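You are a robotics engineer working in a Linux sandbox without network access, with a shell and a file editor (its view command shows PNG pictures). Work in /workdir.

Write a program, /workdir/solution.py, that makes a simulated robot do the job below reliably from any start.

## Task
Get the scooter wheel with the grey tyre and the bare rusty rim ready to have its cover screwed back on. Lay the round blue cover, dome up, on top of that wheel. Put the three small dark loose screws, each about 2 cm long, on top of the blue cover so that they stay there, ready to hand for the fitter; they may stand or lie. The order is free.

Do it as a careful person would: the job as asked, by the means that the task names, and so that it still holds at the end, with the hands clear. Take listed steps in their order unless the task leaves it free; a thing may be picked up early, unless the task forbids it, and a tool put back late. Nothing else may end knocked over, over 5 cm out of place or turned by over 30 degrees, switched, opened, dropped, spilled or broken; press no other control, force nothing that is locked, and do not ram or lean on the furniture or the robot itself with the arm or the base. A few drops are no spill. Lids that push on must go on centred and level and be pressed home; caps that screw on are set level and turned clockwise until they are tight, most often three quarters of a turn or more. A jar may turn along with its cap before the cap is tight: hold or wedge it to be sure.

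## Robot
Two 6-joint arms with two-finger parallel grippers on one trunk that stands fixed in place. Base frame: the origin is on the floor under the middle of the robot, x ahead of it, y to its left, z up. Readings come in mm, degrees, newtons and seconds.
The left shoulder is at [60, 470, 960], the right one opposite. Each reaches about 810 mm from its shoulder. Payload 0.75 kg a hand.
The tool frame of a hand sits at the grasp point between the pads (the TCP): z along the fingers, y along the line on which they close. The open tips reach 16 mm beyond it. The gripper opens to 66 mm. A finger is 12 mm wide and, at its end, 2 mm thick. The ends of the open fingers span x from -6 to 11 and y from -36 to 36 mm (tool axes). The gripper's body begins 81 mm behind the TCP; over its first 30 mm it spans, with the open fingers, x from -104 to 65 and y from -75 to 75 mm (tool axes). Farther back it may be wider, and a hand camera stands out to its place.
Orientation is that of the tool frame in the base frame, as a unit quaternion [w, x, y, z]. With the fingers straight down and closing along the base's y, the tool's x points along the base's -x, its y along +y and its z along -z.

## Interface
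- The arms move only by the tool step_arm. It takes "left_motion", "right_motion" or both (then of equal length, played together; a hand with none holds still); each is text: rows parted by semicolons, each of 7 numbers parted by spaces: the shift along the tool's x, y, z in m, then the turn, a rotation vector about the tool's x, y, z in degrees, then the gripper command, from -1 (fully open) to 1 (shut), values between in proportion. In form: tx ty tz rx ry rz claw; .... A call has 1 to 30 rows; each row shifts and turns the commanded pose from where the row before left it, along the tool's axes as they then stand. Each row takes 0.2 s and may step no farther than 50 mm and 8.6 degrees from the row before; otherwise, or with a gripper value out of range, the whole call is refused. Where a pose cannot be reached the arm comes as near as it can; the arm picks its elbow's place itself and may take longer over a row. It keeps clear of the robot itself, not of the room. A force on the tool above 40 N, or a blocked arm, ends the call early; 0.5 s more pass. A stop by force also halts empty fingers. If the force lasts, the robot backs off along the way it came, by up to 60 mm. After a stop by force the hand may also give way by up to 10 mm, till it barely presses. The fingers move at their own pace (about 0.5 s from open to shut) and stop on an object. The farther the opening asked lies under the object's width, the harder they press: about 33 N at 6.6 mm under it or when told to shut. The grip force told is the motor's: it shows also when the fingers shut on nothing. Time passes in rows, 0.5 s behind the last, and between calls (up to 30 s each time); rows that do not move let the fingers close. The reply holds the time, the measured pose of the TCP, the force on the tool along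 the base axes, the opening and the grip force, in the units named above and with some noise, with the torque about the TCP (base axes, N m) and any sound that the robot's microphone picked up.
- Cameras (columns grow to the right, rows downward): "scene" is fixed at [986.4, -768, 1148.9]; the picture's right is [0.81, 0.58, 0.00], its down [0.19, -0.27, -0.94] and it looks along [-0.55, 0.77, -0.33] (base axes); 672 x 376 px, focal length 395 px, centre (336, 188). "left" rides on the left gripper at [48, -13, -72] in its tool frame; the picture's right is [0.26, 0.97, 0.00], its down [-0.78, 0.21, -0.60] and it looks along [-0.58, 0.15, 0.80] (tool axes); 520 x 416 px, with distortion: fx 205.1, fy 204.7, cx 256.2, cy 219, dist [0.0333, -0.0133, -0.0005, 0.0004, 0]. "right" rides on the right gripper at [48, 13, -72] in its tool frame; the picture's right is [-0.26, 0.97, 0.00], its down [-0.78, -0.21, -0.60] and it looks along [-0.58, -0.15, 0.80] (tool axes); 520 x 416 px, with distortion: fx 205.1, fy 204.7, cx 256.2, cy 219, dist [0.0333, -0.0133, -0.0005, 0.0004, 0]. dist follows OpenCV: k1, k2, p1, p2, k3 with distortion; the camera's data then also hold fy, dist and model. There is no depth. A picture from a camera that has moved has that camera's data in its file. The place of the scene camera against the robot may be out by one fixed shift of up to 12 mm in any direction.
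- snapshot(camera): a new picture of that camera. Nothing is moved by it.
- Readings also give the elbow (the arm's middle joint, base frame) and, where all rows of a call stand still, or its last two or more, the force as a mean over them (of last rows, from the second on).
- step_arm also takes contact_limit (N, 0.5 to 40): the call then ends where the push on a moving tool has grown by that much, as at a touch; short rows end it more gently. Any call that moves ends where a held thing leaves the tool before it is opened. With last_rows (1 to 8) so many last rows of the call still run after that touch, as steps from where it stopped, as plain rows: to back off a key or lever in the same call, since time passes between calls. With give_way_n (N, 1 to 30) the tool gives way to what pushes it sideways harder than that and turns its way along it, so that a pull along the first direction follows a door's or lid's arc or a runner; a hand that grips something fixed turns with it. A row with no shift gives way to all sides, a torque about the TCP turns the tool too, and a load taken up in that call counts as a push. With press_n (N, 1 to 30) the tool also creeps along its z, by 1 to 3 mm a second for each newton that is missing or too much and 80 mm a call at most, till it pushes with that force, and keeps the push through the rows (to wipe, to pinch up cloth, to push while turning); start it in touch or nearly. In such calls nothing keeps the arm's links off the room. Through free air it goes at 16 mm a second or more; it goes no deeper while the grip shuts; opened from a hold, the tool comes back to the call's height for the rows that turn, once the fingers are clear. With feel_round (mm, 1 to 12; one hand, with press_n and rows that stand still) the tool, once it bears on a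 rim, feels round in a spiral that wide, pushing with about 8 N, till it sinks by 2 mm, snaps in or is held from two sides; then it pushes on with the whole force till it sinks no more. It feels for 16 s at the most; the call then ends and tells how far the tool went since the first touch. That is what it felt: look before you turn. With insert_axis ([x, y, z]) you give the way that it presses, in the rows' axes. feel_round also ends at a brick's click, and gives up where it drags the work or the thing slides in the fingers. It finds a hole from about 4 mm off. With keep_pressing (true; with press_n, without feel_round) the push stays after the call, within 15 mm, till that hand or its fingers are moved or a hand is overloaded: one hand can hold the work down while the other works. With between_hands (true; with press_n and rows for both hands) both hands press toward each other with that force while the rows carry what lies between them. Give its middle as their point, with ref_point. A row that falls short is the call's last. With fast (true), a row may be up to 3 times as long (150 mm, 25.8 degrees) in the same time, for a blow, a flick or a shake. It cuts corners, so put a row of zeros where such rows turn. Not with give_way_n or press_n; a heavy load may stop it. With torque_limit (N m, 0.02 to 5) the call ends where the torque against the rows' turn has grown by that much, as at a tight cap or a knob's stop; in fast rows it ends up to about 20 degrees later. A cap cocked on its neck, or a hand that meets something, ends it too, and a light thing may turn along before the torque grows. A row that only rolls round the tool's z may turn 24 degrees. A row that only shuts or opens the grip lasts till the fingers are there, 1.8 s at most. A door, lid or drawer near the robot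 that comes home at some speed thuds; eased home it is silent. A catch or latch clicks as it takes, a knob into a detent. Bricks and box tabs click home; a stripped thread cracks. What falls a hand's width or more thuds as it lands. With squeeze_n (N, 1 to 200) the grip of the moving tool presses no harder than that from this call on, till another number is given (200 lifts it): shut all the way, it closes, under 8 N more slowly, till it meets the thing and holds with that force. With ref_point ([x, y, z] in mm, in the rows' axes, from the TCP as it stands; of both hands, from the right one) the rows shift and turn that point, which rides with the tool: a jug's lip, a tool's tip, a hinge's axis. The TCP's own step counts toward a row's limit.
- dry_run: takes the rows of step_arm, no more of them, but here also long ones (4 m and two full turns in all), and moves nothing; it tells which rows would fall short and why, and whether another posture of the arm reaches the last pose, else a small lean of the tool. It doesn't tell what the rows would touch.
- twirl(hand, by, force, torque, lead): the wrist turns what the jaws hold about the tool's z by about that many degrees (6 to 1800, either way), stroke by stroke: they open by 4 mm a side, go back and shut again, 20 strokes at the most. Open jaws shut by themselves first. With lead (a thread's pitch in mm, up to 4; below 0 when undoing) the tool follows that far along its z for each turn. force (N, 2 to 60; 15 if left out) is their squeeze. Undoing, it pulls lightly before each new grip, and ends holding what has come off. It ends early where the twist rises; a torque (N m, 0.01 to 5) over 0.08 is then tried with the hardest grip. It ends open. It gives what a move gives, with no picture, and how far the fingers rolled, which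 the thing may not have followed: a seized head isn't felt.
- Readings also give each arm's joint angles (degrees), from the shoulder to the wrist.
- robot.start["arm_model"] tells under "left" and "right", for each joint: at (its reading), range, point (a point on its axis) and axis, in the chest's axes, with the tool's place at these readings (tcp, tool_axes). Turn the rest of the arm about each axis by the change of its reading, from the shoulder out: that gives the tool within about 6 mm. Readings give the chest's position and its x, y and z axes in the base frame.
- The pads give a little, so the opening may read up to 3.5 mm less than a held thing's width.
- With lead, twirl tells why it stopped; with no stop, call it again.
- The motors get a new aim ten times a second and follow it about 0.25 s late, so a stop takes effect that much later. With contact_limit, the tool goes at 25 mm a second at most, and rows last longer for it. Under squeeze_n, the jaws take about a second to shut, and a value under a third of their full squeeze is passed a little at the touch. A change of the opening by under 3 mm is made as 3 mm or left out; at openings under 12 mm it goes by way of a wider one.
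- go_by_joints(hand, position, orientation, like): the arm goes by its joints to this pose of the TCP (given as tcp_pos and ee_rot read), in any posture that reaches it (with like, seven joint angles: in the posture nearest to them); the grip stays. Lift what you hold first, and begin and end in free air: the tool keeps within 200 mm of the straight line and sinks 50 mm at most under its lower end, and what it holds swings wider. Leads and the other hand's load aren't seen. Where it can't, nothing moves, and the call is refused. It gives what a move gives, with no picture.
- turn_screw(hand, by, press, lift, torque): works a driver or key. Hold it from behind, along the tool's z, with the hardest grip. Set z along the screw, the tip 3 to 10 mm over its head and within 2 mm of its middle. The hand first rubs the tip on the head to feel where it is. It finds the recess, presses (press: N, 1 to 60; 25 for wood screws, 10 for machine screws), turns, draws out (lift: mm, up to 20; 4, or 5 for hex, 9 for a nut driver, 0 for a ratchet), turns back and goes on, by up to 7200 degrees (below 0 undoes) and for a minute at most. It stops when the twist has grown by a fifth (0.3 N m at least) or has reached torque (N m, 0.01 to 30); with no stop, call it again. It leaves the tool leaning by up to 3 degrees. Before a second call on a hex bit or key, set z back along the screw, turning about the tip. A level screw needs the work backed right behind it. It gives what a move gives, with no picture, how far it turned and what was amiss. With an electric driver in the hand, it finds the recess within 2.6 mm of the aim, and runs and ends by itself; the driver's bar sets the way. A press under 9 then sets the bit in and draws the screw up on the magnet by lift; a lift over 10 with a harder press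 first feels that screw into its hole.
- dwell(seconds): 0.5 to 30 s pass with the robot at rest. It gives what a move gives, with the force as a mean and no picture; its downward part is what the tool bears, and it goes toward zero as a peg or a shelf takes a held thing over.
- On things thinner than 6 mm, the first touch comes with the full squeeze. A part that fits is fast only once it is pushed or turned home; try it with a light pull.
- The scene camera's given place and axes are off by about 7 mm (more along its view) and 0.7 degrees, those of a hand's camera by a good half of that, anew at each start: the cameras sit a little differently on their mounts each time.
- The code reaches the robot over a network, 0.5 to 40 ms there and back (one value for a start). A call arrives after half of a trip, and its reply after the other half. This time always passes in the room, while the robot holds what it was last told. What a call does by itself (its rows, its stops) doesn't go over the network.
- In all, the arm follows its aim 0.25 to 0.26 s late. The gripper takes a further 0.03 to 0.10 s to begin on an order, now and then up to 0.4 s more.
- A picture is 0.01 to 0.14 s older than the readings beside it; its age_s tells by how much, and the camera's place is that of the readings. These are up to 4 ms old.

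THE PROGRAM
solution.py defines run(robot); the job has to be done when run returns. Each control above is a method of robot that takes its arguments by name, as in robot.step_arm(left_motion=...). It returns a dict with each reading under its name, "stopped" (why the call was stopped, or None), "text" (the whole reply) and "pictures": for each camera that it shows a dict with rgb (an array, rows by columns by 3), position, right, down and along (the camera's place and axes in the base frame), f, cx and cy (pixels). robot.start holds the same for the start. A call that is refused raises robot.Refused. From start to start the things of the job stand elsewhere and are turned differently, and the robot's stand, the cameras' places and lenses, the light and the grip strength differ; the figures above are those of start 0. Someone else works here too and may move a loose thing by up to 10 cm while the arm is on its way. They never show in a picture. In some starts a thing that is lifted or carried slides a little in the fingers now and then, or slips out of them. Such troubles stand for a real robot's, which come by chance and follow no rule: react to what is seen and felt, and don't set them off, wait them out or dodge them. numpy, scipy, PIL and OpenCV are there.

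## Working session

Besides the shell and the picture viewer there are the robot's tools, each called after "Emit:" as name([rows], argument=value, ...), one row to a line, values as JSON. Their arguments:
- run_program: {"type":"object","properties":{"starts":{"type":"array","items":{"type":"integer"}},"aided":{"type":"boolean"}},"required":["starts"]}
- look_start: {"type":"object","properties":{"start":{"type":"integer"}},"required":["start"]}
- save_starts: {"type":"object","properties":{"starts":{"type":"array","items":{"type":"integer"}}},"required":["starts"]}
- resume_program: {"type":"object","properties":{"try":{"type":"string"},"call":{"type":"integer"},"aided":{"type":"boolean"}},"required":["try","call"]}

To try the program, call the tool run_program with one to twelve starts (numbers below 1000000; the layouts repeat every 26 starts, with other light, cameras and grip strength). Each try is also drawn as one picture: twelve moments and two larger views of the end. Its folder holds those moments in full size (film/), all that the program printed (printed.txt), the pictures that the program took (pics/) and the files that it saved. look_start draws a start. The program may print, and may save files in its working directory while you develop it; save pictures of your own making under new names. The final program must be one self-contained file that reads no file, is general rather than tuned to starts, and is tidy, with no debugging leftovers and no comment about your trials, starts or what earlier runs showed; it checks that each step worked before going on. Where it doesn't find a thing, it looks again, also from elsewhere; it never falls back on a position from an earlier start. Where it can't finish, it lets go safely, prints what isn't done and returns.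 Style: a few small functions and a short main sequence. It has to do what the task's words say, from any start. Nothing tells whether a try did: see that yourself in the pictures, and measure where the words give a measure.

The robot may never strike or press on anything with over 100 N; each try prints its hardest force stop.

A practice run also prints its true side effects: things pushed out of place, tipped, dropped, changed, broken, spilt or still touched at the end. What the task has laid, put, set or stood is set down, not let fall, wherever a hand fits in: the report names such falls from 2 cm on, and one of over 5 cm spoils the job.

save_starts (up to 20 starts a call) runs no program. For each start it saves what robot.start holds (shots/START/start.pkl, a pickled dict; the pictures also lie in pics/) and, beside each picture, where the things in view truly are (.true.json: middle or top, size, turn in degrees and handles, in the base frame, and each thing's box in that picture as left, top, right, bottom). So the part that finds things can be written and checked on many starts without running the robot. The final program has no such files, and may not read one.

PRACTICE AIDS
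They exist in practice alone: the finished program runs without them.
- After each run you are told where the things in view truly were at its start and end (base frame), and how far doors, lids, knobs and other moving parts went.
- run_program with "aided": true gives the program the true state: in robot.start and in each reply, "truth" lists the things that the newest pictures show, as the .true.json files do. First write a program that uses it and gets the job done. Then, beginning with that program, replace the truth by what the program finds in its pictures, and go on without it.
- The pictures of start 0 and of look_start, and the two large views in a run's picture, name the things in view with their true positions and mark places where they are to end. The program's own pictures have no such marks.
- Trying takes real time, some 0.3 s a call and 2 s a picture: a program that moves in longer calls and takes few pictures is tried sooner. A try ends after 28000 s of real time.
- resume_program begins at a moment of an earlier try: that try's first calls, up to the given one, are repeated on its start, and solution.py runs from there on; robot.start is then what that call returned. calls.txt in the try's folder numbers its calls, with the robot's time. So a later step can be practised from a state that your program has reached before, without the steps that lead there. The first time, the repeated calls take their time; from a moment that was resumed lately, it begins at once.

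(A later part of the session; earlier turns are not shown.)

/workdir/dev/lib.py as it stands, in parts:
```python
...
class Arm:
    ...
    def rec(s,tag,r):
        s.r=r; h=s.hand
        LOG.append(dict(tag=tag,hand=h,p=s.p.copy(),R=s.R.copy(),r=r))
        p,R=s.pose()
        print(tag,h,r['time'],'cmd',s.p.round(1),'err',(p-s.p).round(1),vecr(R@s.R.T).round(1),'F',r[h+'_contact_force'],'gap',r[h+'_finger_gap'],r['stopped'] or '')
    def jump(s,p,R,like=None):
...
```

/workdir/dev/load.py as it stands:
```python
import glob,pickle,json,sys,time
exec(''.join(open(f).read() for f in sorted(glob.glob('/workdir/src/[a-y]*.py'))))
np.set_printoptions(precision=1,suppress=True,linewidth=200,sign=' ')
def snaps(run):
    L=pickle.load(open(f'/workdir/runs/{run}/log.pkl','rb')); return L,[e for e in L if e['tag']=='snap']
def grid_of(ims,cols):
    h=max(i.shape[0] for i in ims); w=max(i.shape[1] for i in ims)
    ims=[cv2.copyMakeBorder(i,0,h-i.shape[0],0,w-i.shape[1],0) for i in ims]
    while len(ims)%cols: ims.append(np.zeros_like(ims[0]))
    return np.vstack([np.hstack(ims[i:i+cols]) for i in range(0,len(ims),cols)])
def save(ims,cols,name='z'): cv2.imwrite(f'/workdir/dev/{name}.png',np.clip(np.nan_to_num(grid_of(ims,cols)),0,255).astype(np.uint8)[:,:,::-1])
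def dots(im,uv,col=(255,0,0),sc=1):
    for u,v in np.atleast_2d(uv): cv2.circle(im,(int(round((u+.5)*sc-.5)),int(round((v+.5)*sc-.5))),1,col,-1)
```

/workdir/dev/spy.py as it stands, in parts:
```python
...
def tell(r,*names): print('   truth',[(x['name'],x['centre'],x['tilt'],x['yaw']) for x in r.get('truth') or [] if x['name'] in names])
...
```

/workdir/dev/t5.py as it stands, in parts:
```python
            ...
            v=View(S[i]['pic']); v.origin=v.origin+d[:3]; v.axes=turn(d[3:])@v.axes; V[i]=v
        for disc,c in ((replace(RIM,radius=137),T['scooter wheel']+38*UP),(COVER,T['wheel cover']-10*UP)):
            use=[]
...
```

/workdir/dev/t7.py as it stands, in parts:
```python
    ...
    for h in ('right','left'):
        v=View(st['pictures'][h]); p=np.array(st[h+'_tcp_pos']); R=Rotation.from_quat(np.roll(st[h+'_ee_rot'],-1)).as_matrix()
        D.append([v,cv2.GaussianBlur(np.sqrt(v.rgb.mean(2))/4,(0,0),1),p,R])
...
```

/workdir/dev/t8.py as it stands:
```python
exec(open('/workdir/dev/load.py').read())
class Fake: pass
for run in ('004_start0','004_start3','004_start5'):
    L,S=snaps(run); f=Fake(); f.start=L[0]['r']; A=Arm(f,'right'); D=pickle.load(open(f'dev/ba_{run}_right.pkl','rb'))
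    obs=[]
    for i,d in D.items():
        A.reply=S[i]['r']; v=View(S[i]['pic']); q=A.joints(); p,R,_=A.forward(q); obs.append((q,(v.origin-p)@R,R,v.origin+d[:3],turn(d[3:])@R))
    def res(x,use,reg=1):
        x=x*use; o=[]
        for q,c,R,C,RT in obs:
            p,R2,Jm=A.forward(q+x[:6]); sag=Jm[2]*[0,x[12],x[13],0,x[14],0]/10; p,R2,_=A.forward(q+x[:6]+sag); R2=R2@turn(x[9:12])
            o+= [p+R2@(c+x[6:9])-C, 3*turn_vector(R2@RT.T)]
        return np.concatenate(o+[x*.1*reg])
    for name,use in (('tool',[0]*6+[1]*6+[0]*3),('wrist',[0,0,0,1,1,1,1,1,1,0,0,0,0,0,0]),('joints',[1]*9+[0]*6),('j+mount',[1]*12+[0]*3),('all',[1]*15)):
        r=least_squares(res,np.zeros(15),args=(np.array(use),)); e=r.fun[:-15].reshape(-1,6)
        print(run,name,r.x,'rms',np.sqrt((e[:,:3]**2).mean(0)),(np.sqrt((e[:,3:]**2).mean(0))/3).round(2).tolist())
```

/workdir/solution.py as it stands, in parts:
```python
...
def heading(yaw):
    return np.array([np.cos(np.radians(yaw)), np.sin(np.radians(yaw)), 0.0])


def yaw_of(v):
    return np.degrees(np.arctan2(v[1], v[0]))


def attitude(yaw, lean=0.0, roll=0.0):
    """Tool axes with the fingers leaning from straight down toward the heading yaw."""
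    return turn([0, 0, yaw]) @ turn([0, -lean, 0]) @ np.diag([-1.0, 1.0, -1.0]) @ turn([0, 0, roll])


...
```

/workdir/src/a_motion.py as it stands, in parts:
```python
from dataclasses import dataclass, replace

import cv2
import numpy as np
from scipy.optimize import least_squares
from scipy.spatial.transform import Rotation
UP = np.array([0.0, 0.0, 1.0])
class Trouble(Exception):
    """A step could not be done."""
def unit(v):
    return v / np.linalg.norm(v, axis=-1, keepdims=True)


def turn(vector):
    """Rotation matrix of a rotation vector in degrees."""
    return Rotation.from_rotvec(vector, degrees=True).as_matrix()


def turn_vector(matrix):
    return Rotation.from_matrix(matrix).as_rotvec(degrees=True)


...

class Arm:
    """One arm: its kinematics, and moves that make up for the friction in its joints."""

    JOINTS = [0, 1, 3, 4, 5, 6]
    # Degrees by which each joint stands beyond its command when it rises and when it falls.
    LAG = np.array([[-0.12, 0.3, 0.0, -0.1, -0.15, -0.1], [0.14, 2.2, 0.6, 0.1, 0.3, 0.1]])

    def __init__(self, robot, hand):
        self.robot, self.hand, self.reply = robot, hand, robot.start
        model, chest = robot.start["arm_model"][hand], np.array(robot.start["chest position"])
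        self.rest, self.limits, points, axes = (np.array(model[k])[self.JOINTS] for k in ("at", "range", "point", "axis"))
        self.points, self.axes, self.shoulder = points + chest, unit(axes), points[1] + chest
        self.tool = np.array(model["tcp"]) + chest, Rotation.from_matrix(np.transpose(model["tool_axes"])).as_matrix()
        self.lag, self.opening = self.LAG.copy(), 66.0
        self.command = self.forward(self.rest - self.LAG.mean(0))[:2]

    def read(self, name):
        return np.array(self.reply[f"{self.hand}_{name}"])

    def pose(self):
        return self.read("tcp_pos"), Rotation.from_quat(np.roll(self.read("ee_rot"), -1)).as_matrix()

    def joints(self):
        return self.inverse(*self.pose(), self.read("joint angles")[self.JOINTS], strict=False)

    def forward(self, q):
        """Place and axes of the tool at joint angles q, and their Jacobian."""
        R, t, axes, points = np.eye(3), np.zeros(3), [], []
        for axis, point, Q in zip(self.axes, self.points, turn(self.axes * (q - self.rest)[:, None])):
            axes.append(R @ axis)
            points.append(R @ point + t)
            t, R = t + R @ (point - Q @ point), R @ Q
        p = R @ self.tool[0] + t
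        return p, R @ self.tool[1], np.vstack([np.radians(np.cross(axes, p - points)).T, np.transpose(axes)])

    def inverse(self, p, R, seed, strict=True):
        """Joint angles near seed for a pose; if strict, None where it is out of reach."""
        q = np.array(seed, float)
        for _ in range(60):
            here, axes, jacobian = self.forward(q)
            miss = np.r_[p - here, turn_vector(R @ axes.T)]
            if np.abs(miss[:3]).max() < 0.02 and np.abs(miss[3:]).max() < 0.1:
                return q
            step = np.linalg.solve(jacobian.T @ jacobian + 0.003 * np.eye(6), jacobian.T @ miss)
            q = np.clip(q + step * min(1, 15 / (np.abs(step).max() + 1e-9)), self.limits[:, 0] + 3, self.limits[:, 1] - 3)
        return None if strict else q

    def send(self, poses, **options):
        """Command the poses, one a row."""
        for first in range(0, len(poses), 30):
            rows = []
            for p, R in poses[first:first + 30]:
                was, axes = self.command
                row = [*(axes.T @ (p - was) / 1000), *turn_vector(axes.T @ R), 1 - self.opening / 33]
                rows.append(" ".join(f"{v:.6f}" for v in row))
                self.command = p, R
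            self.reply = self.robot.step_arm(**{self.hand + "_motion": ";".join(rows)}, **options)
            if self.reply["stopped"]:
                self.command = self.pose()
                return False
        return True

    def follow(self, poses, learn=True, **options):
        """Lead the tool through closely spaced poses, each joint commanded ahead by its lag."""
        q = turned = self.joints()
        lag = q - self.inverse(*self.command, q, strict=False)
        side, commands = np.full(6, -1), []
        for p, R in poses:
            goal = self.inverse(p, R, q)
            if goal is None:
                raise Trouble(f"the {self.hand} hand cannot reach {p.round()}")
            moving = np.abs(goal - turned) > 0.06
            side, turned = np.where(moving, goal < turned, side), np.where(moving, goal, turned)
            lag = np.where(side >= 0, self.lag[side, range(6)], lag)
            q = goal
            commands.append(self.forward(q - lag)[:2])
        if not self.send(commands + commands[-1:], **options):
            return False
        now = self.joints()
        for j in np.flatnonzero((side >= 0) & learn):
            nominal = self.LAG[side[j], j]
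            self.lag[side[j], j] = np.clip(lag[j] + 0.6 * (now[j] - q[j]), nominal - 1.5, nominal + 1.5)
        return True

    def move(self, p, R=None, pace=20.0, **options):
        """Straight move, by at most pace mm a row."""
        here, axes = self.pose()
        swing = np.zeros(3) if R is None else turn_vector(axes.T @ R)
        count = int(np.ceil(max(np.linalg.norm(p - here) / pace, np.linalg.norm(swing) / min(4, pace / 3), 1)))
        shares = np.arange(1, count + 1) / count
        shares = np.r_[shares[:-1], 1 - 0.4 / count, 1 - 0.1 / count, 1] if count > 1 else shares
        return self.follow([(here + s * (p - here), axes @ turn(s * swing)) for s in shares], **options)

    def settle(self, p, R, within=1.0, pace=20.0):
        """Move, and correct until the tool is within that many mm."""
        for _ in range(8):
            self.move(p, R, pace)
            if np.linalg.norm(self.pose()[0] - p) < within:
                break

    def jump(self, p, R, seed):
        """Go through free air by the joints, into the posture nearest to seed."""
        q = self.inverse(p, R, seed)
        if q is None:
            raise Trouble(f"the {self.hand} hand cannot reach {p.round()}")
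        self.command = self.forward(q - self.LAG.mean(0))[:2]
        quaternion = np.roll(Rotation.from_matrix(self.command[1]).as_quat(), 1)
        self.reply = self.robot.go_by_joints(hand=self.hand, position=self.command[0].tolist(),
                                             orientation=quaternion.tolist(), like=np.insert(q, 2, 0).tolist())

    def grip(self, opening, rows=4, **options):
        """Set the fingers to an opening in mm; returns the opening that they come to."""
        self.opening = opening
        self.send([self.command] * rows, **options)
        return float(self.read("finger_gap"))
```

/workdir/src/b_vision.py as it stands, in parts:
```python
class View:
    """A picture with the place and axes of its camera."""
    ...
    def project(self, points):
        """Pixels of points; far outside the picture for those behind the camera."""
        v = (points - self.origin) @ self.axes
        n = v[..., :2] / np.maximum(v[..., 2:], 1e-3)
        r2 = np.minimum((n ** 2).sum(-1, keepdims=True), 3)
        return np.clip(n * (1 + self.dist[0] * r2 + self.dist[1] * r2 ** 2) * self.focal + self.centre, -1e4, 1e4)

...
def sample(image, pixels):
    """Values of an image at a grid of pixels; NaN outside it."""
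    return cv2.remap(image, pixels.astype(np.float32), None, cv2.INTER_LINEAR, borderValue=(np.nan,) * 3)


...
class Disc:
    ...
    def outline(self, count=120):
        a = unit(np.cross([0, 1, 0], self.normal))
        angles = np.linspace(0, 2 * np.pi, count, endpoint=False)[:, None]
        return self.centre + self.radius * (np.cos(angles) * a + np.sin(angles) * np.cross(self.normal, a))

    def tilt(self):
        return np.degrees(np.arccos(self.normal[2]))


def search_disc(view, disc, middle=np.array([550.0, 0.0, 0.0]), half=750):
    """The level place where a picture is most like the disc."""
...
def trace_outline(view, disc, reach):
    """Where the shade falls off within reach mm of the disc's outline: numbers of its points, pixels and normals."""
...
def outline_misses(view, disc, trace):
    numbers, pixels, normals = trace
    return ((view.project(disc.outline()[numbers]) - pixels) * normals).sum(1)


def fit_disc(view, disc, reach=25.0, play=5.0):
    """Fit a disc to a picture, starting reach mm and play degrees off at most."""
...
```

View /workdir/dev/z.png

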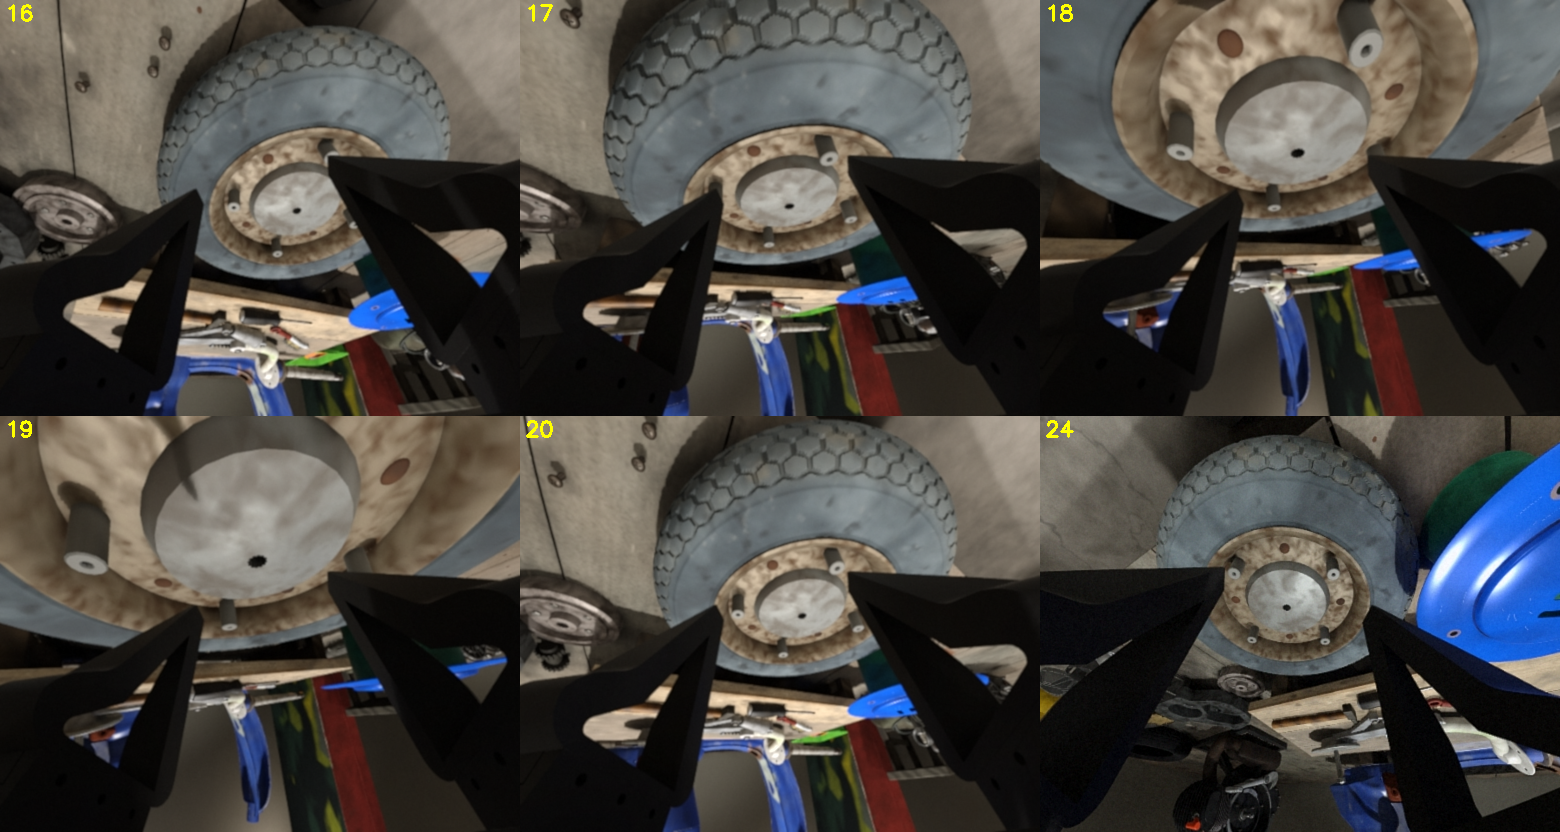

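```bash
cd /workdir; python3 dev/t8.py | grep -E "joints|all"; python3 - <<'E'
import re
s=open('src/a_motion.py').read()
head=s[:s.index('class Arm:')]
head=head.replace("from dataclasses import dataclass, replace\n","from copy import copy\nfrom dataclasses import dataclass, replace\n").replace("import least_squares","import least_squares, minimize")
body='''class Arm:
    """One arm: its kinematics, and moves that make up for the friction in its joints."""

    JOINTS = [0, 1, 3, 4, 5, 6]
    # Degrees by which each joint stands beyond its command when it rises and when it falls.
    LAG = np.array([[-0.12, 0.3, 0.0, -0.1, -0.15, -0.1], [0.14, 2.2, 0.6, 0.1, 0.3, 0.1]])

    def __init__(self, robot, side):
        self.robot, self.side, self.reply = robot, side, robot.start
        model, chest = robot.start["arm_model"][side], np.array(robot.start["chest position"])
        self.rest, self.limits, points, axes = (np.array(model[k])[self.JOINTS] for k in ("at", "range", "point", "axis"))
        self.points, self.axes, self.shoulder = points + chest, unit(axes), points[1] + chest
        self.tool = np.array(model["tcp"]) + chest, Rotation.from_matrix(np.transpose(model["tool_axes"])).as_matrix()
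        self.lag, self.opening, self.aim = self.LAG.copy(), 66.0, self.rest - self.LAG.mean(0)
        self.offset = np.zeros(6)  # true joint angles less their readings

    def read(self, name):
        return np.array(self.reply[f"{self.side}_{name}"])

    def forward(self, q, offset=None):
        """Place and axes of the tool at the joint readings q, and their Jacobian."""
        angles = q - self.rest + (self.offset if offset is None else offset)
        R, t, axes, points = np.eye(3), np.zeros(3), [], []
        for axis, point, Q in zip(self.axes, self.points, turn(self.axes * angles[:, None])):
            axes.append(R @ axis)
            points.append(R @ point + t)
            t, R = t + R @ (point - Q @ point), R @ Q
        p = R @ self.tool[0] + t
        return p, R @ self.tool[1], np.vstack([np.radians(np.cross(axes, p - points)).T, np.transpose(axes)])

    def inverse(self, p, R, seed, offset=None):
        """Joint readings near seed for a pose, and whether they reach it."""
        q = np.array(seed, float)
        for _ in range(60):
            here, axes, jacobian = self.forward(q, offset)
            miss = np.r_[p - here, turn_vector(R @ axes.T)]
            if np.abs(miss[:3]).max() < 0.02 and np.abs(miss[3:]).max() < 0.1:
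                return q, True
            step = np.linalg.solve(jacobian.T @ jacobian + 0.003 * np.eye(6), jacobian.T @ miss)
            q = np.clip(q + step * min(1, 15 / (np.abs(step).max() + 1e-9)), self.limits[:, 0] + 3, self.limits[:, 1] - 3)
        return q, False

    def solve(self, p, R, seed):
        q, reached = self.inverse(p, R, seed)
        if not reached:
            raise Trouble(f"the {self.side} hand cannot reach {p.round()}")
        return q

    def joints(self):
        axes = Rotation.from_quat(np.roll(self.read("ee_rot"), -1)).as_matrix()
        return self.inverse(self.read("tcp_pos"), axes, self.read("joint angles")[self.JOINTS], 0)[0]

    def pose(self):
        return self.forward(self.joints())[:2]

    def send(self, aims, **options):
        """Command the joint angles, one set a row; False if the robot stopped early."""
        for first in range(0, len(aims), 30):
            poses = [self.forward(q, 0) for q in [self.aim, *aims[first:first + 30]]]
            rows = [[*(axes.T @ (p - was) / 1000), *turn_vector(axes.T @ R), 1 - self.opening / 33]
                    for (was, axes, _), (p, R, _) in zip(poses, poses[1:])]
            motion = ";".join(" ".join(f"{v:.6f}" for v in row) for row in rows)
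            self.reply = self.robot.step_arm(**{self.side + "_motion": motion}, **options)
            self.aim = self.joints() if self.reply["stopped"] else aims[first:first + 30][-1]
            if self.reply["stopped"]:
                return False
        return True

    def follow(self, poses, learn=True, **options):
        """Lead the tool through closely spaced poses, each joint commanded ahead by its lag."""
        q = turned = self.joints()
        lag, way, aims = q - self.aim, np.full(6, -1), []
        for p, R in poses:
            q = self.solve(p, R, q)
            moving = np.abs(q - turned) > 0.06
            way, turned = np.where(moving, q < turned, way), np.where(moving, q, turned)
            lag = np.where(way >= 0, self.lag[way, range(6)], lag)
            aims.append(q - lag)
        if not self.send(aims + aims[-1:], **options):
            return False
        now = self.joints()
        for j in np.flatnonzero((way >= 0) & learn):
            nominal = self.LAG[way[j], j]
            self.lag[way[j], j] = np.clip(lag[j] + 0.6 * (now[j] - q[j]), nominal - 1.5, nominal + 1.5)
        return True

    def move(self, p, R=None, pace=20.0, **options):
        """Straight move, by at most pace mm a row."""
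        here, axes = self.pose()
        swing = np.zeros(3) if R is None else turn_vector(axes.T @ R)
        count = int(np.ceil(max(np.linalg.norm(p - here) / pace, np.linalg.norm(swing) / min(4, pace / 3), 1)))
        shares = np.arange(1, count + 1) / count
        shares = np.r_[shares[:-1], 1 - 0.4 / count, 1 - 0.1 / count, 1] if count > 1 else shares
        return self.follow([(here + s * (p - here), axes @ turn(s * swing)) for s in shares], **options)

    def settle(self, p, R, within=1.0, pace=20.0):
        """Move, and correct until the tool is within that many mm."""
        for _ in range(8):
            self.move(p, R, pace)
            if np.linalg.norm(self.pose()[0] - p) < within:
                break

    def jump(self, p, R, seed):
        """Go through free air by the joints, into the posture nearest to seed."""
        aim = self.solve(p, R, seed) - self.lag.mean(0)
        p, R, _ = self.forward(aim, 0)
        self.reply = self.robot.go_by_joints(hand=self.side, position=p.tolist(), like=np.insert(aim, 2, 0).tolist(),
                                             orientation=np.roll(Rotation.from_matrix(R).as_quat(), 1).tolist())
        self.aim = self.joints() if self.reply["stopped"] else aim

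    def grip(self, opening, rows=4, **options):
        """Set the fingers to an opening in mm; returns the opening that they come to."""
        self.opening = opening
        self.send([self.aim] * rows, **options)
        return float(self.read("finger_gap"))


'''
open('src/a_motion.py','w').write(head+body)
E
cat > src/c_hand.py <<'E'


def finger_edges(gap, length):
    """The outlines of both fingers in the tool frame, from the tips back by length: finger, corner, point."""
    tip = np.array([[4.87, gap / 2 + 2.6, 16], [4.87, gap / 2, 16], [-4.6, gap / 2, 16]])
    finger = np.vstack([tip[0] + length * np.array([0.19, 0.47, -1]), tip, tip[2] + length * np.array([-0.17, 0, -1])])
    return np.array([finger * [1, -1, 1], finger])


class Hand(Arm):
    """An arm with its camera, which it sets right by what it sees."""

    def __init__(self, robot, side):
        super().__init__(robot, side)
        p, R = self.pose()
        view = View(robot.start["pictures"][side])
        self.given_lens, self.lens_axes = (view.origin - p) @ R, R.T @ view.axes
        self.lens = self.given_lens

    def snapshot(self):
        view = View(self.robot.snapshot(camera=self.side)["pictures"][self.side])
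        R = view.axes @ self.lens_axes.T
        view.joints = self.inverse(view.origin - R @ self.given_lens, R, self.joints(), 0)[0]
        view.gap = float(self.read("finger_gap"))
        return view

    def placed(self, view, offset=None):
        """The view with its camera where it truly was."""
        p, R, _ = self.forward(view.joints, offset)
        view = copy(view)
        view.origin, view.axes = p + R @ self.lens, R @ self.lens_axes
        return view

    def in_tool(self, view):
        view = copy(view)
        view.origin, view.axes = self.lens, self.lens_axes
        return view

    def cleared(self, view):
        """The placed view with the hand's own fingers blanked out."""
        hidden = np.zeros(view.rgb.shape[:2], np.uint8)
        for finger in finger_edges(view.gap, 55):
            cv2.fillConvexPoly(hidden, cv2.convexHull(self.in_tool(view).project(finger).round().astype(np.int32)), 1)
        view = self.placed(view)
        view.rgb = np.where(cv2.dilate(hidden, np.ones((5, 5)))[..., None] > 0, np.float32(np.nan), view.rgb)
        return view

    def look(self):
        return self.cleared(self.snapshot())

    def find_lens(self, views):
        """Find the camera's place on its mount from where the open fingertips show."""
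        corners, view = finger_edges(views[0].gap, 18), self.in_tool(views[0])
        first, step = corners[:, [0, 2, 3]], (corners[:, [1, 3, 4]] - corners[:, [0, 2, 3]])
        points = (first + np.linspace(0.12, 0.88, 10)[:, None, None, None] * step).reshape(10, -1, 3)
        along = (unit(step) * [[[1]], [[-1]]]).reshape(-1, 3)
        grey = cv2.GaussianBlur(np.sqrt(np.mean([v.rgb for v in views], (0, 3))) / 4, (0, 0), 1)

        def contrast(shifts, width):
            moved = points - shifts.reshape(-1, 1, 1, 3)
            pixels = view.project(moved)
            out = width * unit(view.project(moved + along) - pixels)[..., ::-1] * [1, -1]
            outside, inside = (sample(grey, (pixels + s * out).reshape(len(moved), -1, 2)) for s in (1, -1))
            return np.tanh(np.nan_to_num(outside - inside)).mean(1)

        shifts = np.stack(np.meshgrid(*[np.arange(-14, 14.1, 1.4)] * 3), -1).reshape(-1, 3)
        best = shifts[contrast(shifts, 3).argmax()]
        for scale in (0.15, 0.03):
            best = (best + scale * shifts)[contrast(best + scale * shifts, 1.2).argmax()]
        self.lens = self.lens + best
        return contrast(best, 1.2)[0]

    def calibrate(self, sightings):
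        """Find the joints' offsets from views of one level disc, each with the disc as fitted to it."""
        views, discs = zip(*sightings)
        traces = [trace_outline(view, disc, 3) for view, disc in sightings]
        x = np.r_[self.offset, np.mean([disc.centre for disc in discs], 0)]

        def misses(x):
            disc = replace(discs[0], centre=x[6:], normal=UP)
            return [outline_misses(self.placed(view, x[:6]), disc, trace) for view, trace in zip(views, traces)]

        for scale in (5, 1, 0.5):
            x = least_squares(lambda x: np.concatenate([*misses(x), x[:6] * [1, 1, 1, 0.3, 0.3, 0.3]]), x,
                              loss="soft_l1", f_scale=scale).x
            disc = replace(discs[0], centre=x[6:], normal=UP)
            traces = [trace_outline(self.placed(view, x[:6]), disc, 3) for view in views]
        self.offset = x[:6]
        return replace(disc, support=min(np.sum(np.abs(m) < 1.2) for m in misses(x)) / len(disc.outline()))
E
cat >> dev/load.py <<'E'
class Fake:
    def __init__(s,L): s.start=L[0]['r']
    def snapshot(s,camera): return dict(pictures={camera:s.pic})
def shot(H,e):
    H.robot.pic=e['pic']; H.reply=e['r']; return H.snapshot()
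def things(r,name): return [np.array(x['centre']) for x in r['truth'] if x['name']==name]
E
cat > dev/t9.py <<'E'
exec(open('/workdir/dev/load.py').read())
ims=[]
for run,hand,idx,disc,name,dz in [(r,'right',[16,17,18,20],RIM,'scooter wheel',40) for r in ('004_start0','004_start3','004_start5')]+[('005_start7','left',[0,1,2,3],COVER,'wheel cover',-10),('005_start7','left',[0,1],COVER,'wheel cover',-10)]:
    L,S=snaps(run); H=Hand(Fake(L),hand); T=things(L[0]['r'],name)[0]+[0,0,dz]
    V=[shot(H,S[i]) for i in idx]; t=time.time(); sc=H.find_lens(V); print(run,'lens',H.lens-H.given_lens,sc,time.time()-t)
    V=[H.cleared(v) for v in V]; F=[fit_disc(v,replace(disc,centre=T,normal=UP),40) for v in V]
    for f in F: print('  ',f.centre-T,round(f.tilt(),1),f.support)
    t=time.time(); d=H.calibrate(list(zip(V,F))); print('  cal',H.offset,d.centre-T,d.support,time.time()-t)
    for v in V:
        f=fit_disc(H.placed(v),d,8); print('  ',f.centre-T,round(f.tilt(),1),f.support)
    for v in V[-2:]:
        im=np.nan_to_num(v.rgb,nan=128).astype(np.uint8).copy(); dots(im,H.placed(v).project(d.outline())); ims.append(im)
    if hand=='right':
        D=pickle.load(open(f'dev/ba_{run}_right.pkl','rb'))
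        for i in (0,3,7,9,11,13,17):
            v0=View(S[i]['pic']); v=H.placed(shot(H,S[i])); print('     ',i,v.origin-v0.origin-D[i][:3],turn_vector(v.axes@(turn(D[i][3:])@v0.axes).T))
save([ims[i] for i in (0,1,3,5,6,7)],3)
E
python3 dev/t9.py
```

```text
004_start0 joints [ 0.6 -0.5  0.4 -1.6  1.  -1.7 -2.5 -0.7  0.7  0.   0.   0.   0.   0.   0. ] rms [ 1.2  1.   1.1] [0.12, 0.04, 0.04]
004_start0 all [ 0.5  1.2 -1.4 -1.8  0.3 -0.8  0.2  0.2 -0.6 -0.2  0.5 -0.8  1.8 -3.1 -0.5] rms [ 0.6  0.8  0.5] [0.08, 0.16, 0.03]
004_start3 joints [-1.1 -0.2  0.2  1.3 -0.3 -3.3 -0.1  5.7 -7.   0.   0.   0.   0.   0.   0. ] rms [ 0.8  1.8  0.6] [0.23, 0.13, 0.13]
004_start3 all [-0.7 -0.3  0.3  1.7 -1.4 -1.6  3.8  1.7 -7.2  0.6  1.1 -1.6 -0.1  0.2  0.6] rms [ 0.6  1.5  0.6] [0.09, 0.12, 0.16]
004_start5 joints [ 0.4  0.5 -0.6 -0.5  1.4 -3.2  1.3 -1.  -2.8  0.   0.   0.   0.   0.   0. ] rms [ 0.7  1.2  1.1] [0.07, 0.12, 0.17]
004_start5 all [ 0.3  1.5 -1.6 -0.7 -0.2 -1.6  6.8  0.9 -3.4 -0.3  1.5 -1.6  1.1 -2.   0.2] rms [ 0.7  1.1  0.8] [0.09, 0.1, 0.08]
004_start0 lens [-3.5 -0.7 -4.2] 0.75480014 0.3096346855163574
   [  8.7   3.1  13. ] 2.6 0.7333333333333333
   [ 7.  -0.4 12.4] 2.9 0.6833333333333333
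   [  4.5   1.5  11. ] 2.9 0.6166666666666667
   [  8.    1.6  13.9] 2.8 0.7666666666666667
  cal [-0.   1.   0.1 -1.2  1.1 -2. ] [-1.6 -4.8 -5.7] 0.6083333333333333 0.21015191078186035
   [-1.8 -4.8 -5.3] 0.2 0.7416666666666667
   [-1.8 -5.  -5.7] 0.2 0.675
   [-1.4 -4.8 -5.6] 0.4 0.6083333333333333
   [-1.6 -5.2 -5. ] 0.0 0.7666666666666667
      0 [ 5.1 -0.4 -0.8] [-0.1  1.4 -0.3]
      3 [ 3.3 -3.9 -7.3] [ 0.   1.4 -0.4]
      7 [-2.2 -2.7  1.2] [-0.   1.3 -0.6]
      9 [-0.1 -4.3 -6.5] [-0.1  1.3 -0.7]
      11 [-2.9 -4.2 -3.6] [-0.3  1.3 -0.8]
      13 [-2.9 -3.6 -2.4] [-0.1  1.3 -0.6]Traceback (most recent call last):
  File "/workdir/dev/t9.py", line 16, in <module>
    v0=View(S[i]['pic']); v=H.placed(shot(H,S[i])); print('     ',i,v.origin-v0.origin-D[i][:3],turn_vector(v.axes@(turn(D[i][3:])@v0.axes).T))
                                                                                       ~^^^
KeyError: 17
```

View /workdir/dev/z.png

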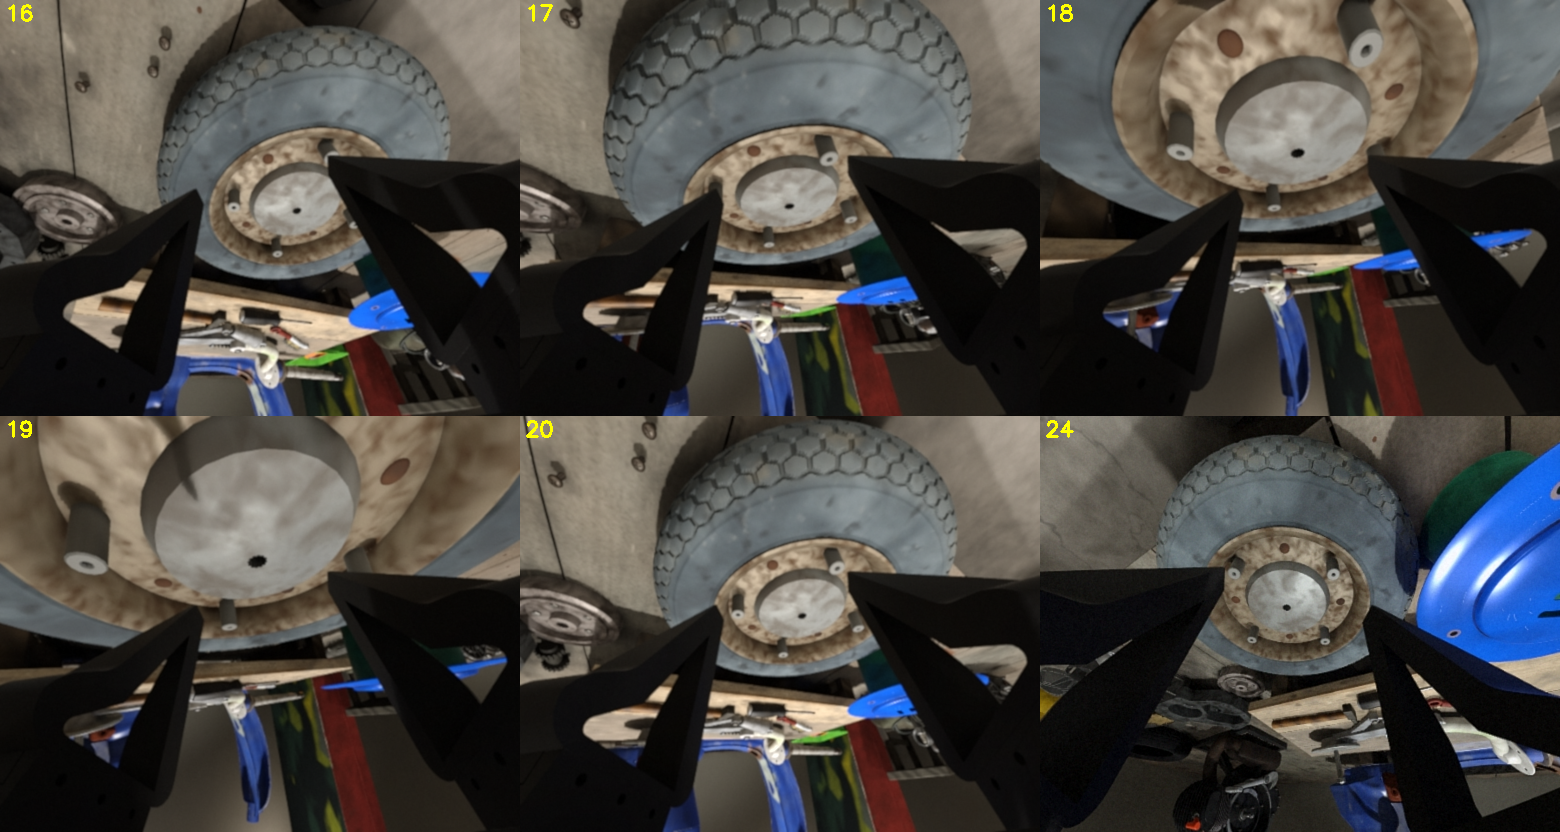

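```bash
cd /workdir; sed -i 's/(0,3,7,9,11,13,17)/(0,3,7,9,11,13,16,20)/' dev/t9.py; python3 dev/t9.py
```

```text
004_start0 lens [-3.5 -0.7 -4.2] 0.75480014 0.297529935836792
   [  8.7   3.1  13. ] 2.6 0.7333333333333333
   [ 7.  -0.4 12.4] 2.9 0.6833333333333333
   [  4.5   1.5  11. ] 2.9 0.6166666666666667
   [  8.    1.6  13.9] 2.8 0.7666666666666667
  cal [-0.   1.   0.1 -1.2  1.1 -2. ] [-1.6 -4.8 -5.7] 0.6083333333333333 0.20374178886413574
   [-1.8 -4.8 -5.3] 0.2 0.7416666666666667
   [-1.8 -5.  -5.7] 0.2 0.675
   [-1.4 -4.8 -5.6] 0.4 0.6083333333333333
   [-1.6 -5.2 -5. ] 0.0 0.7666666666666667
      0 [ 5.1 -0.4 -0.8] [-0.1  1.4 -0.3]
      3 [ 3.3 -3.9 -7.3] [ 0.   1.4 -0.4]
      7 [-2.2 -2.7  1.2] [-0.   1.3 -0.6]
      9 [-0.1 -4.3 -6.5] [-0.1  1.3 -0.7]
      11 [-2.9 -4.2 -3.6] [-0.3  1.3 -0.8]
      13 [-2.9 -3.6 -2.4] [-0.1  1.3 -0.6]
      16 [ 4.1  0.6 -4.2] [-0.2  1.4 -0.4]
      20 [ 3.3  1.  -3.1] [-0.3  1.4 -0.4]
004_start3 lens [-2.3 -2.5 -4.8] 0.6777248 0.2835049629211426
   [ 9.7 -9.9 -0.6] 1.5 0.7833333333333333
   [ 4.2 -5.  -0. ] 0.8 0.675
   [ 1.5 -0.3  1.1] 0.6 0.65
   [ 6.7 -8.1 -0.3] 1.1 0.7166666666666667
  cal [-0.   1.4 -1.1  2.1 -0.5 -3.1] [ 0.3  8.5 -4.7] 0.6583333333333333 0.16167736053466797
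   [ 0.3  8.4 -4.4] 0.2 0.7833333333333333
   [-0.   8.2 -4.3] 0.1 0.6666666666666666
   [ 0.6  8.5 -4.6] 0.3 0.6583333333333333
   [ 0.1  8.  -3.7] 0.1 0.7166666666666667
      0 [10.6  2.2 -6.8] [ 0.9  0.5  0.7]
      3 [ 8.   4.8 -9.6] [ 0.9  0.4  0.7]
      7 [ 8.6  3.1 -3.7] [ 0.8  0.4  0.4]
      9 [ 7.7  5.4 -7.2] [ 0.8  0.4  0.5]
      11 [ 7.9  3.8 -6.1] [ 0.8  0.4  0.5]
      13 [ 7.9  4.  -6.3] [ 0.8  0.4  0.5]
      16 [ 5.9  4.2 -6.2] [ 0.9  0.5  0.7]
      20 [ 5.2  4.1 -5.3] [ 0.9  0.4  0.7]
004_start5 lens [ 0.7 -0.5 -3.5] 0.6941609 0.23702406883239746
   [11.1 -0.8  7. ] 1.4 0.7666666666666667
   [ 7.3 -1.7  7.2] 1.6 0.6583333333333333
   [ 4.   1.1  7.4] 1.6 0.6833333333333333
   [ 9.6 -1.4  8.4] 1.5 0.7
  cal [-0.   0.9 -1.   0.3  1.5 -2.6] [ 0.8  1.4 -0.4] 0.6583333333333333 0.15188097953796387
   [ 0.5  1.6 -0.4] 0.1 0.7666666666666667
   [ 1.2  1.1 -1. ] 0.3 0.6583333333333333
   [ 0.8  1.4 -0.3] 0.2 0.6916666666666667
   [ 1.1  1.2  0.3] 0.2 0.7083333333333334
      0 [ 2.3 -0.8  1.5] [ 0.7  0.5 -0.9]
      3 [ 2.4 -0.7 -1.8] [ 0.8  0.4 -1. ]
      7 [ 2.8 -0.4  2.1] [ 0.6  0.4 -1.9]
      9 [ 2.7  0.1 -0.8] [ 0.8  0.4 -1.7]
      11 [ 2.1  0.1 -0.7] [ 0.7  0.4 -1.8]
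      13 [ 1.6  1.7 -0.9] [ 0.5  0.3 -1.6]
      16 [ 0.2  3.7  1.1] [ 0.5  0.4 -1. ]
      20 [ 0.1  4.4  2.3] [ 0.5  0.5 -1.2]
005_start7 lens [-6.3 -0.6 -2.9] 0.47514296 0.24445033073425293
   [-1.8  7.  -1.5] 2.7 0.775
   [ -0.2  -1.2 -18.8] 2.4 0.475
   [ -3.1  -6.8 -16. ] 2.2 0.7083333333333334
   [ -2.3 -10.7 -14.8] 1.8 0.5583333333333333
  cal [ 0.   0.4  0.3  2.  -1.3  0.6] [ 1.8 -6.5 -5.3] 0.4666666666666667 0.11101293563842773
   [ 1.9 -6.8 -4. ] 0.8 0.7666666666666667
   [ 3.2 -6.  -6.3] 0.3 0.475
   [ 1.8 -6.1 -5.5] 0.3 0.7
   [ 4.2 -7.5 -5.3] 0.7 0.55
005_start7 lens [-6.2 -0.5 -3. ] 0.6028753 0.24301671981811523
   [-1.9  7.1 -1.4] 2.7 0.775
   [ -0.4  -1.2 -18.9] 2.4 0.48333333333333334
  cal [ 0.  -1.   1.4  2.2 -1.6  0.5] [-1.9 -7.2  0.6] 0.4666666666666667 0.0783240795135498
   [-1.9 -7.2  1. ] 0.3 0.775
   [-0.6 -9.7 -1.5] 0.5 0.48333333333333334
```

View /workdir/dev/z.png

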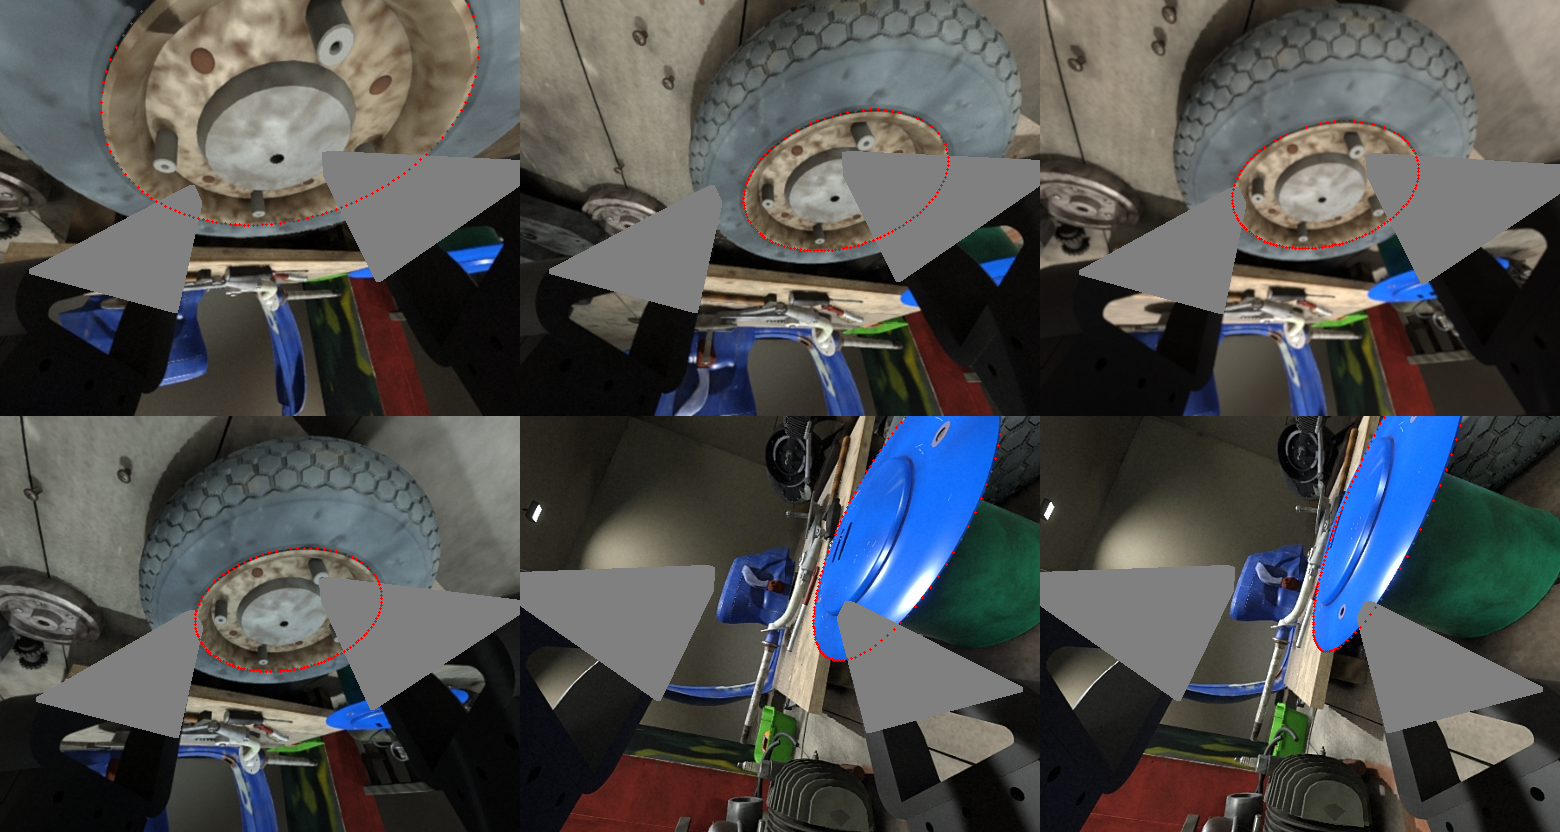

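```bash
cd /workdir; cat > src/d_cover.py <<'E'


DOWNWARD = [0, 0, 90, 0, 60, 0]  # joint angles of a posture with the fingers down
SIDEWAYS = [0, 20, 130, -50, -60, 90]  # and of one with the fingers level, one over the other
PINCH = 116.0  # distance of the grasp point from the cover's middle
FLANGE = 8.0  # slope of the cover's flange in degrees


def locate(hand, disc, view=None, least=0.4):
    """Fit a disc near its last place, or else wherever the hand's camera sees it; None if it isn't seen."""
    view = view or hand.look()
    found = fit_disc(view, disc)
    if found.support < least + 0.15:
        other = fit_disc(view, search_disc(view, disc, disc.centre, 300))
        found = max(found, other, key=lambda d: d.support)
    return found if found.support >= least else None


def survey(hand, disc, poses, lens=True):
    """Look at a level disc from these poses, and set the hand right by it."""
    views = []
    for shift, R in poses:
        hand.move(disc.centre + shift, R)
        views.append(hand.snapshot())
    if lens:
        print("lens", hand.find_lens(views), hand.lens - hand.given_lens)
    views = [hand.cleared(view) for view in views]
    fits = [locate(hand, disc, view) for view in views]
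    print([(f.centre, f.tilt(), f.support) for f in fits if f])
    disc = hand.calibrate([(view, fit) for view, fit in zip(views, fits) if fit])
    print("offset", hand.offset, disc.centre, disc.support)
    return disc


def level(yaw, dip=0.0):
    """Tool axes with one finger over the other, pointing dip degrees below the heading yaw."""
    return attitude(yaw, 90 - dip, -90)
E
cat > dev/e4.py <<'E'
def experiment(robot):
    left, right = Hand(robot,'left'), Hand(robot,'right')
    scene=View(robot.start['pictures']['scene'])
    cover, rim = (fit_disc(scene, search_disc(scene,d)) for d in (COVER,RIM))
    print(cover.centre, rim.centre); tell(robot.start,'wheel cover','scooter wheel')
    yaw=yaw_of(rim.centre-right.shoulder); d=heading(yaw)
    right.jump(rim.centre-d*220+UP*220, attitude(yaw,25), DOWNWARD)
    rim=survey(right,rim,[(-d*220+UP*220,attitude(yaw,25)),(-d*60+UP*140,attitude(yaw,40)),(-d*130+UP*180,attitude(yaw,42))])
    left.jump(cover.centre+[-90,40,180],attitude(-22,5),DOWNWARD)
    cover=survey(left,cover,[([-90,40,180],attitude(-22,5)),([-130,90,180],attitude(-35,20))])
    d=heading(-47); R=level(-47,-5)
    left.move(cover.centre-d*190+UP*180)
    left.jump(cover.centre-d*190+UP*140,level(-47),SIDEWAYS)
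    cover=survey(left,cover,[(-d*190+UP*140,level(-47,10)),(-d*230+UP*90,level(-47)),(-d*175+UP*50,R)],lens=False)
    left.settle(cover.centre-d*170+UP*2,R); left.look()
    left.settle(cover.centre-d*PINCH+UP*3,R,pace=10); left.look(); tell(robot.last,'wheel cover')
    print('gap',left.grip(30),left.grip(12),left.grip(0,6)); left.look(); tell(robot.last,'wheel cover'); robot.snapshot(camera='scene')
    left.move(left.pose()[0]+UP*40,pace=8,learn=False); print(left.pose()[0]-cover.centre,left.read('finger_gap'),left.read('contact_force')); left.look(); tell(robot.last,'wheel cover')
    yaw=yaw_of(rim.centre-left.shoulder)+18; d=heading(yaw)
    top=cover.centre[2]+40
    left.move(rim.centre*[1,1,0]-d*PINCH+UP*top,level(yaw,-5),pace=12); left.look(); tell(robot.last,'wheel cover')
    p,R=left.pose(); held=locate(right,replace(cover,centre=p+d*PINCH)); print(held, left.joints())
    def aim(held,tilt,above):
        p,R=left.pose(); axis=np.cross(UP,d); n=turn(axis*tilt)@UP
        c=rim.centre+UP*(above-2)+COVER.radius*(d-turn(axis*tilt)@d)
        sw=np.cross(held.normal,n); Q=turn(np.degrees(sw))
        return c+Q@(p-held.centre),Q@R,replace(held,centre=c,normal=n)
    for above in (25,8,0):
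        p,R,held=aim(held,20,above); left.settle(p,R,pace=10); h=locate(right,held); print(above,h.centre-held.centre,h.centre,h.normal.round(3).tolist(),h.tilt(),h.support,left.joints()); held=h; tell(robot.last,'wheel cover')
    robot.snapshot(camera='scene'); left.look()
    p,R=left.pose(); dip=np.degrees(np.arcsin(-R[2,2])); tip0=p+R[:,2]*16; print('dip',dip,tip0-rim.centre,R[:,1])
    near=held.centre-COVER.radius*unit(d-held.normal*(d@held.normal))
    tip1=(near*[1,1,0]+d*(25-COVER.radius*(1-np.cos(np.radians(20)))))+UP*(rim.centre[2]+14)
    for s in (.15,.3,.5,.75,1):
        R=level(yaw,dip+s*(40-dip)); left.opening=min(66,s*80+4)
        left.move(tip0+s*(tip1-tip0)-R[:,2]*16+abs(R[:,1]@UP)/(R[:,1]@UP)*R[:,1]*left.opening/2,R,pace=6)
        right.look(); print(s,left.joints()); tell(robot.last,'wheel cover')
    robot.snapshot(camera='scene')
    for k in range(3):
        left.move(left.pose()[0]-d*14,R,pace=4); right.look(); tell(robot.last,'wheel cover')
    left.move(left.pose()[0]-d*20+UP*60,R,pace=10); h=locate(right,replace(held,centre=rim.centre,normal=UP)); print(h.centre-rim.centre,h.tilt(),h.support); tell(robot.last,'wheel cover')
    robot.snapshot(camera='scene')
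E
cat src/[a-y]*.py dev/e4.py dev/spy.py > solution.py
```

```text
(no output)
```

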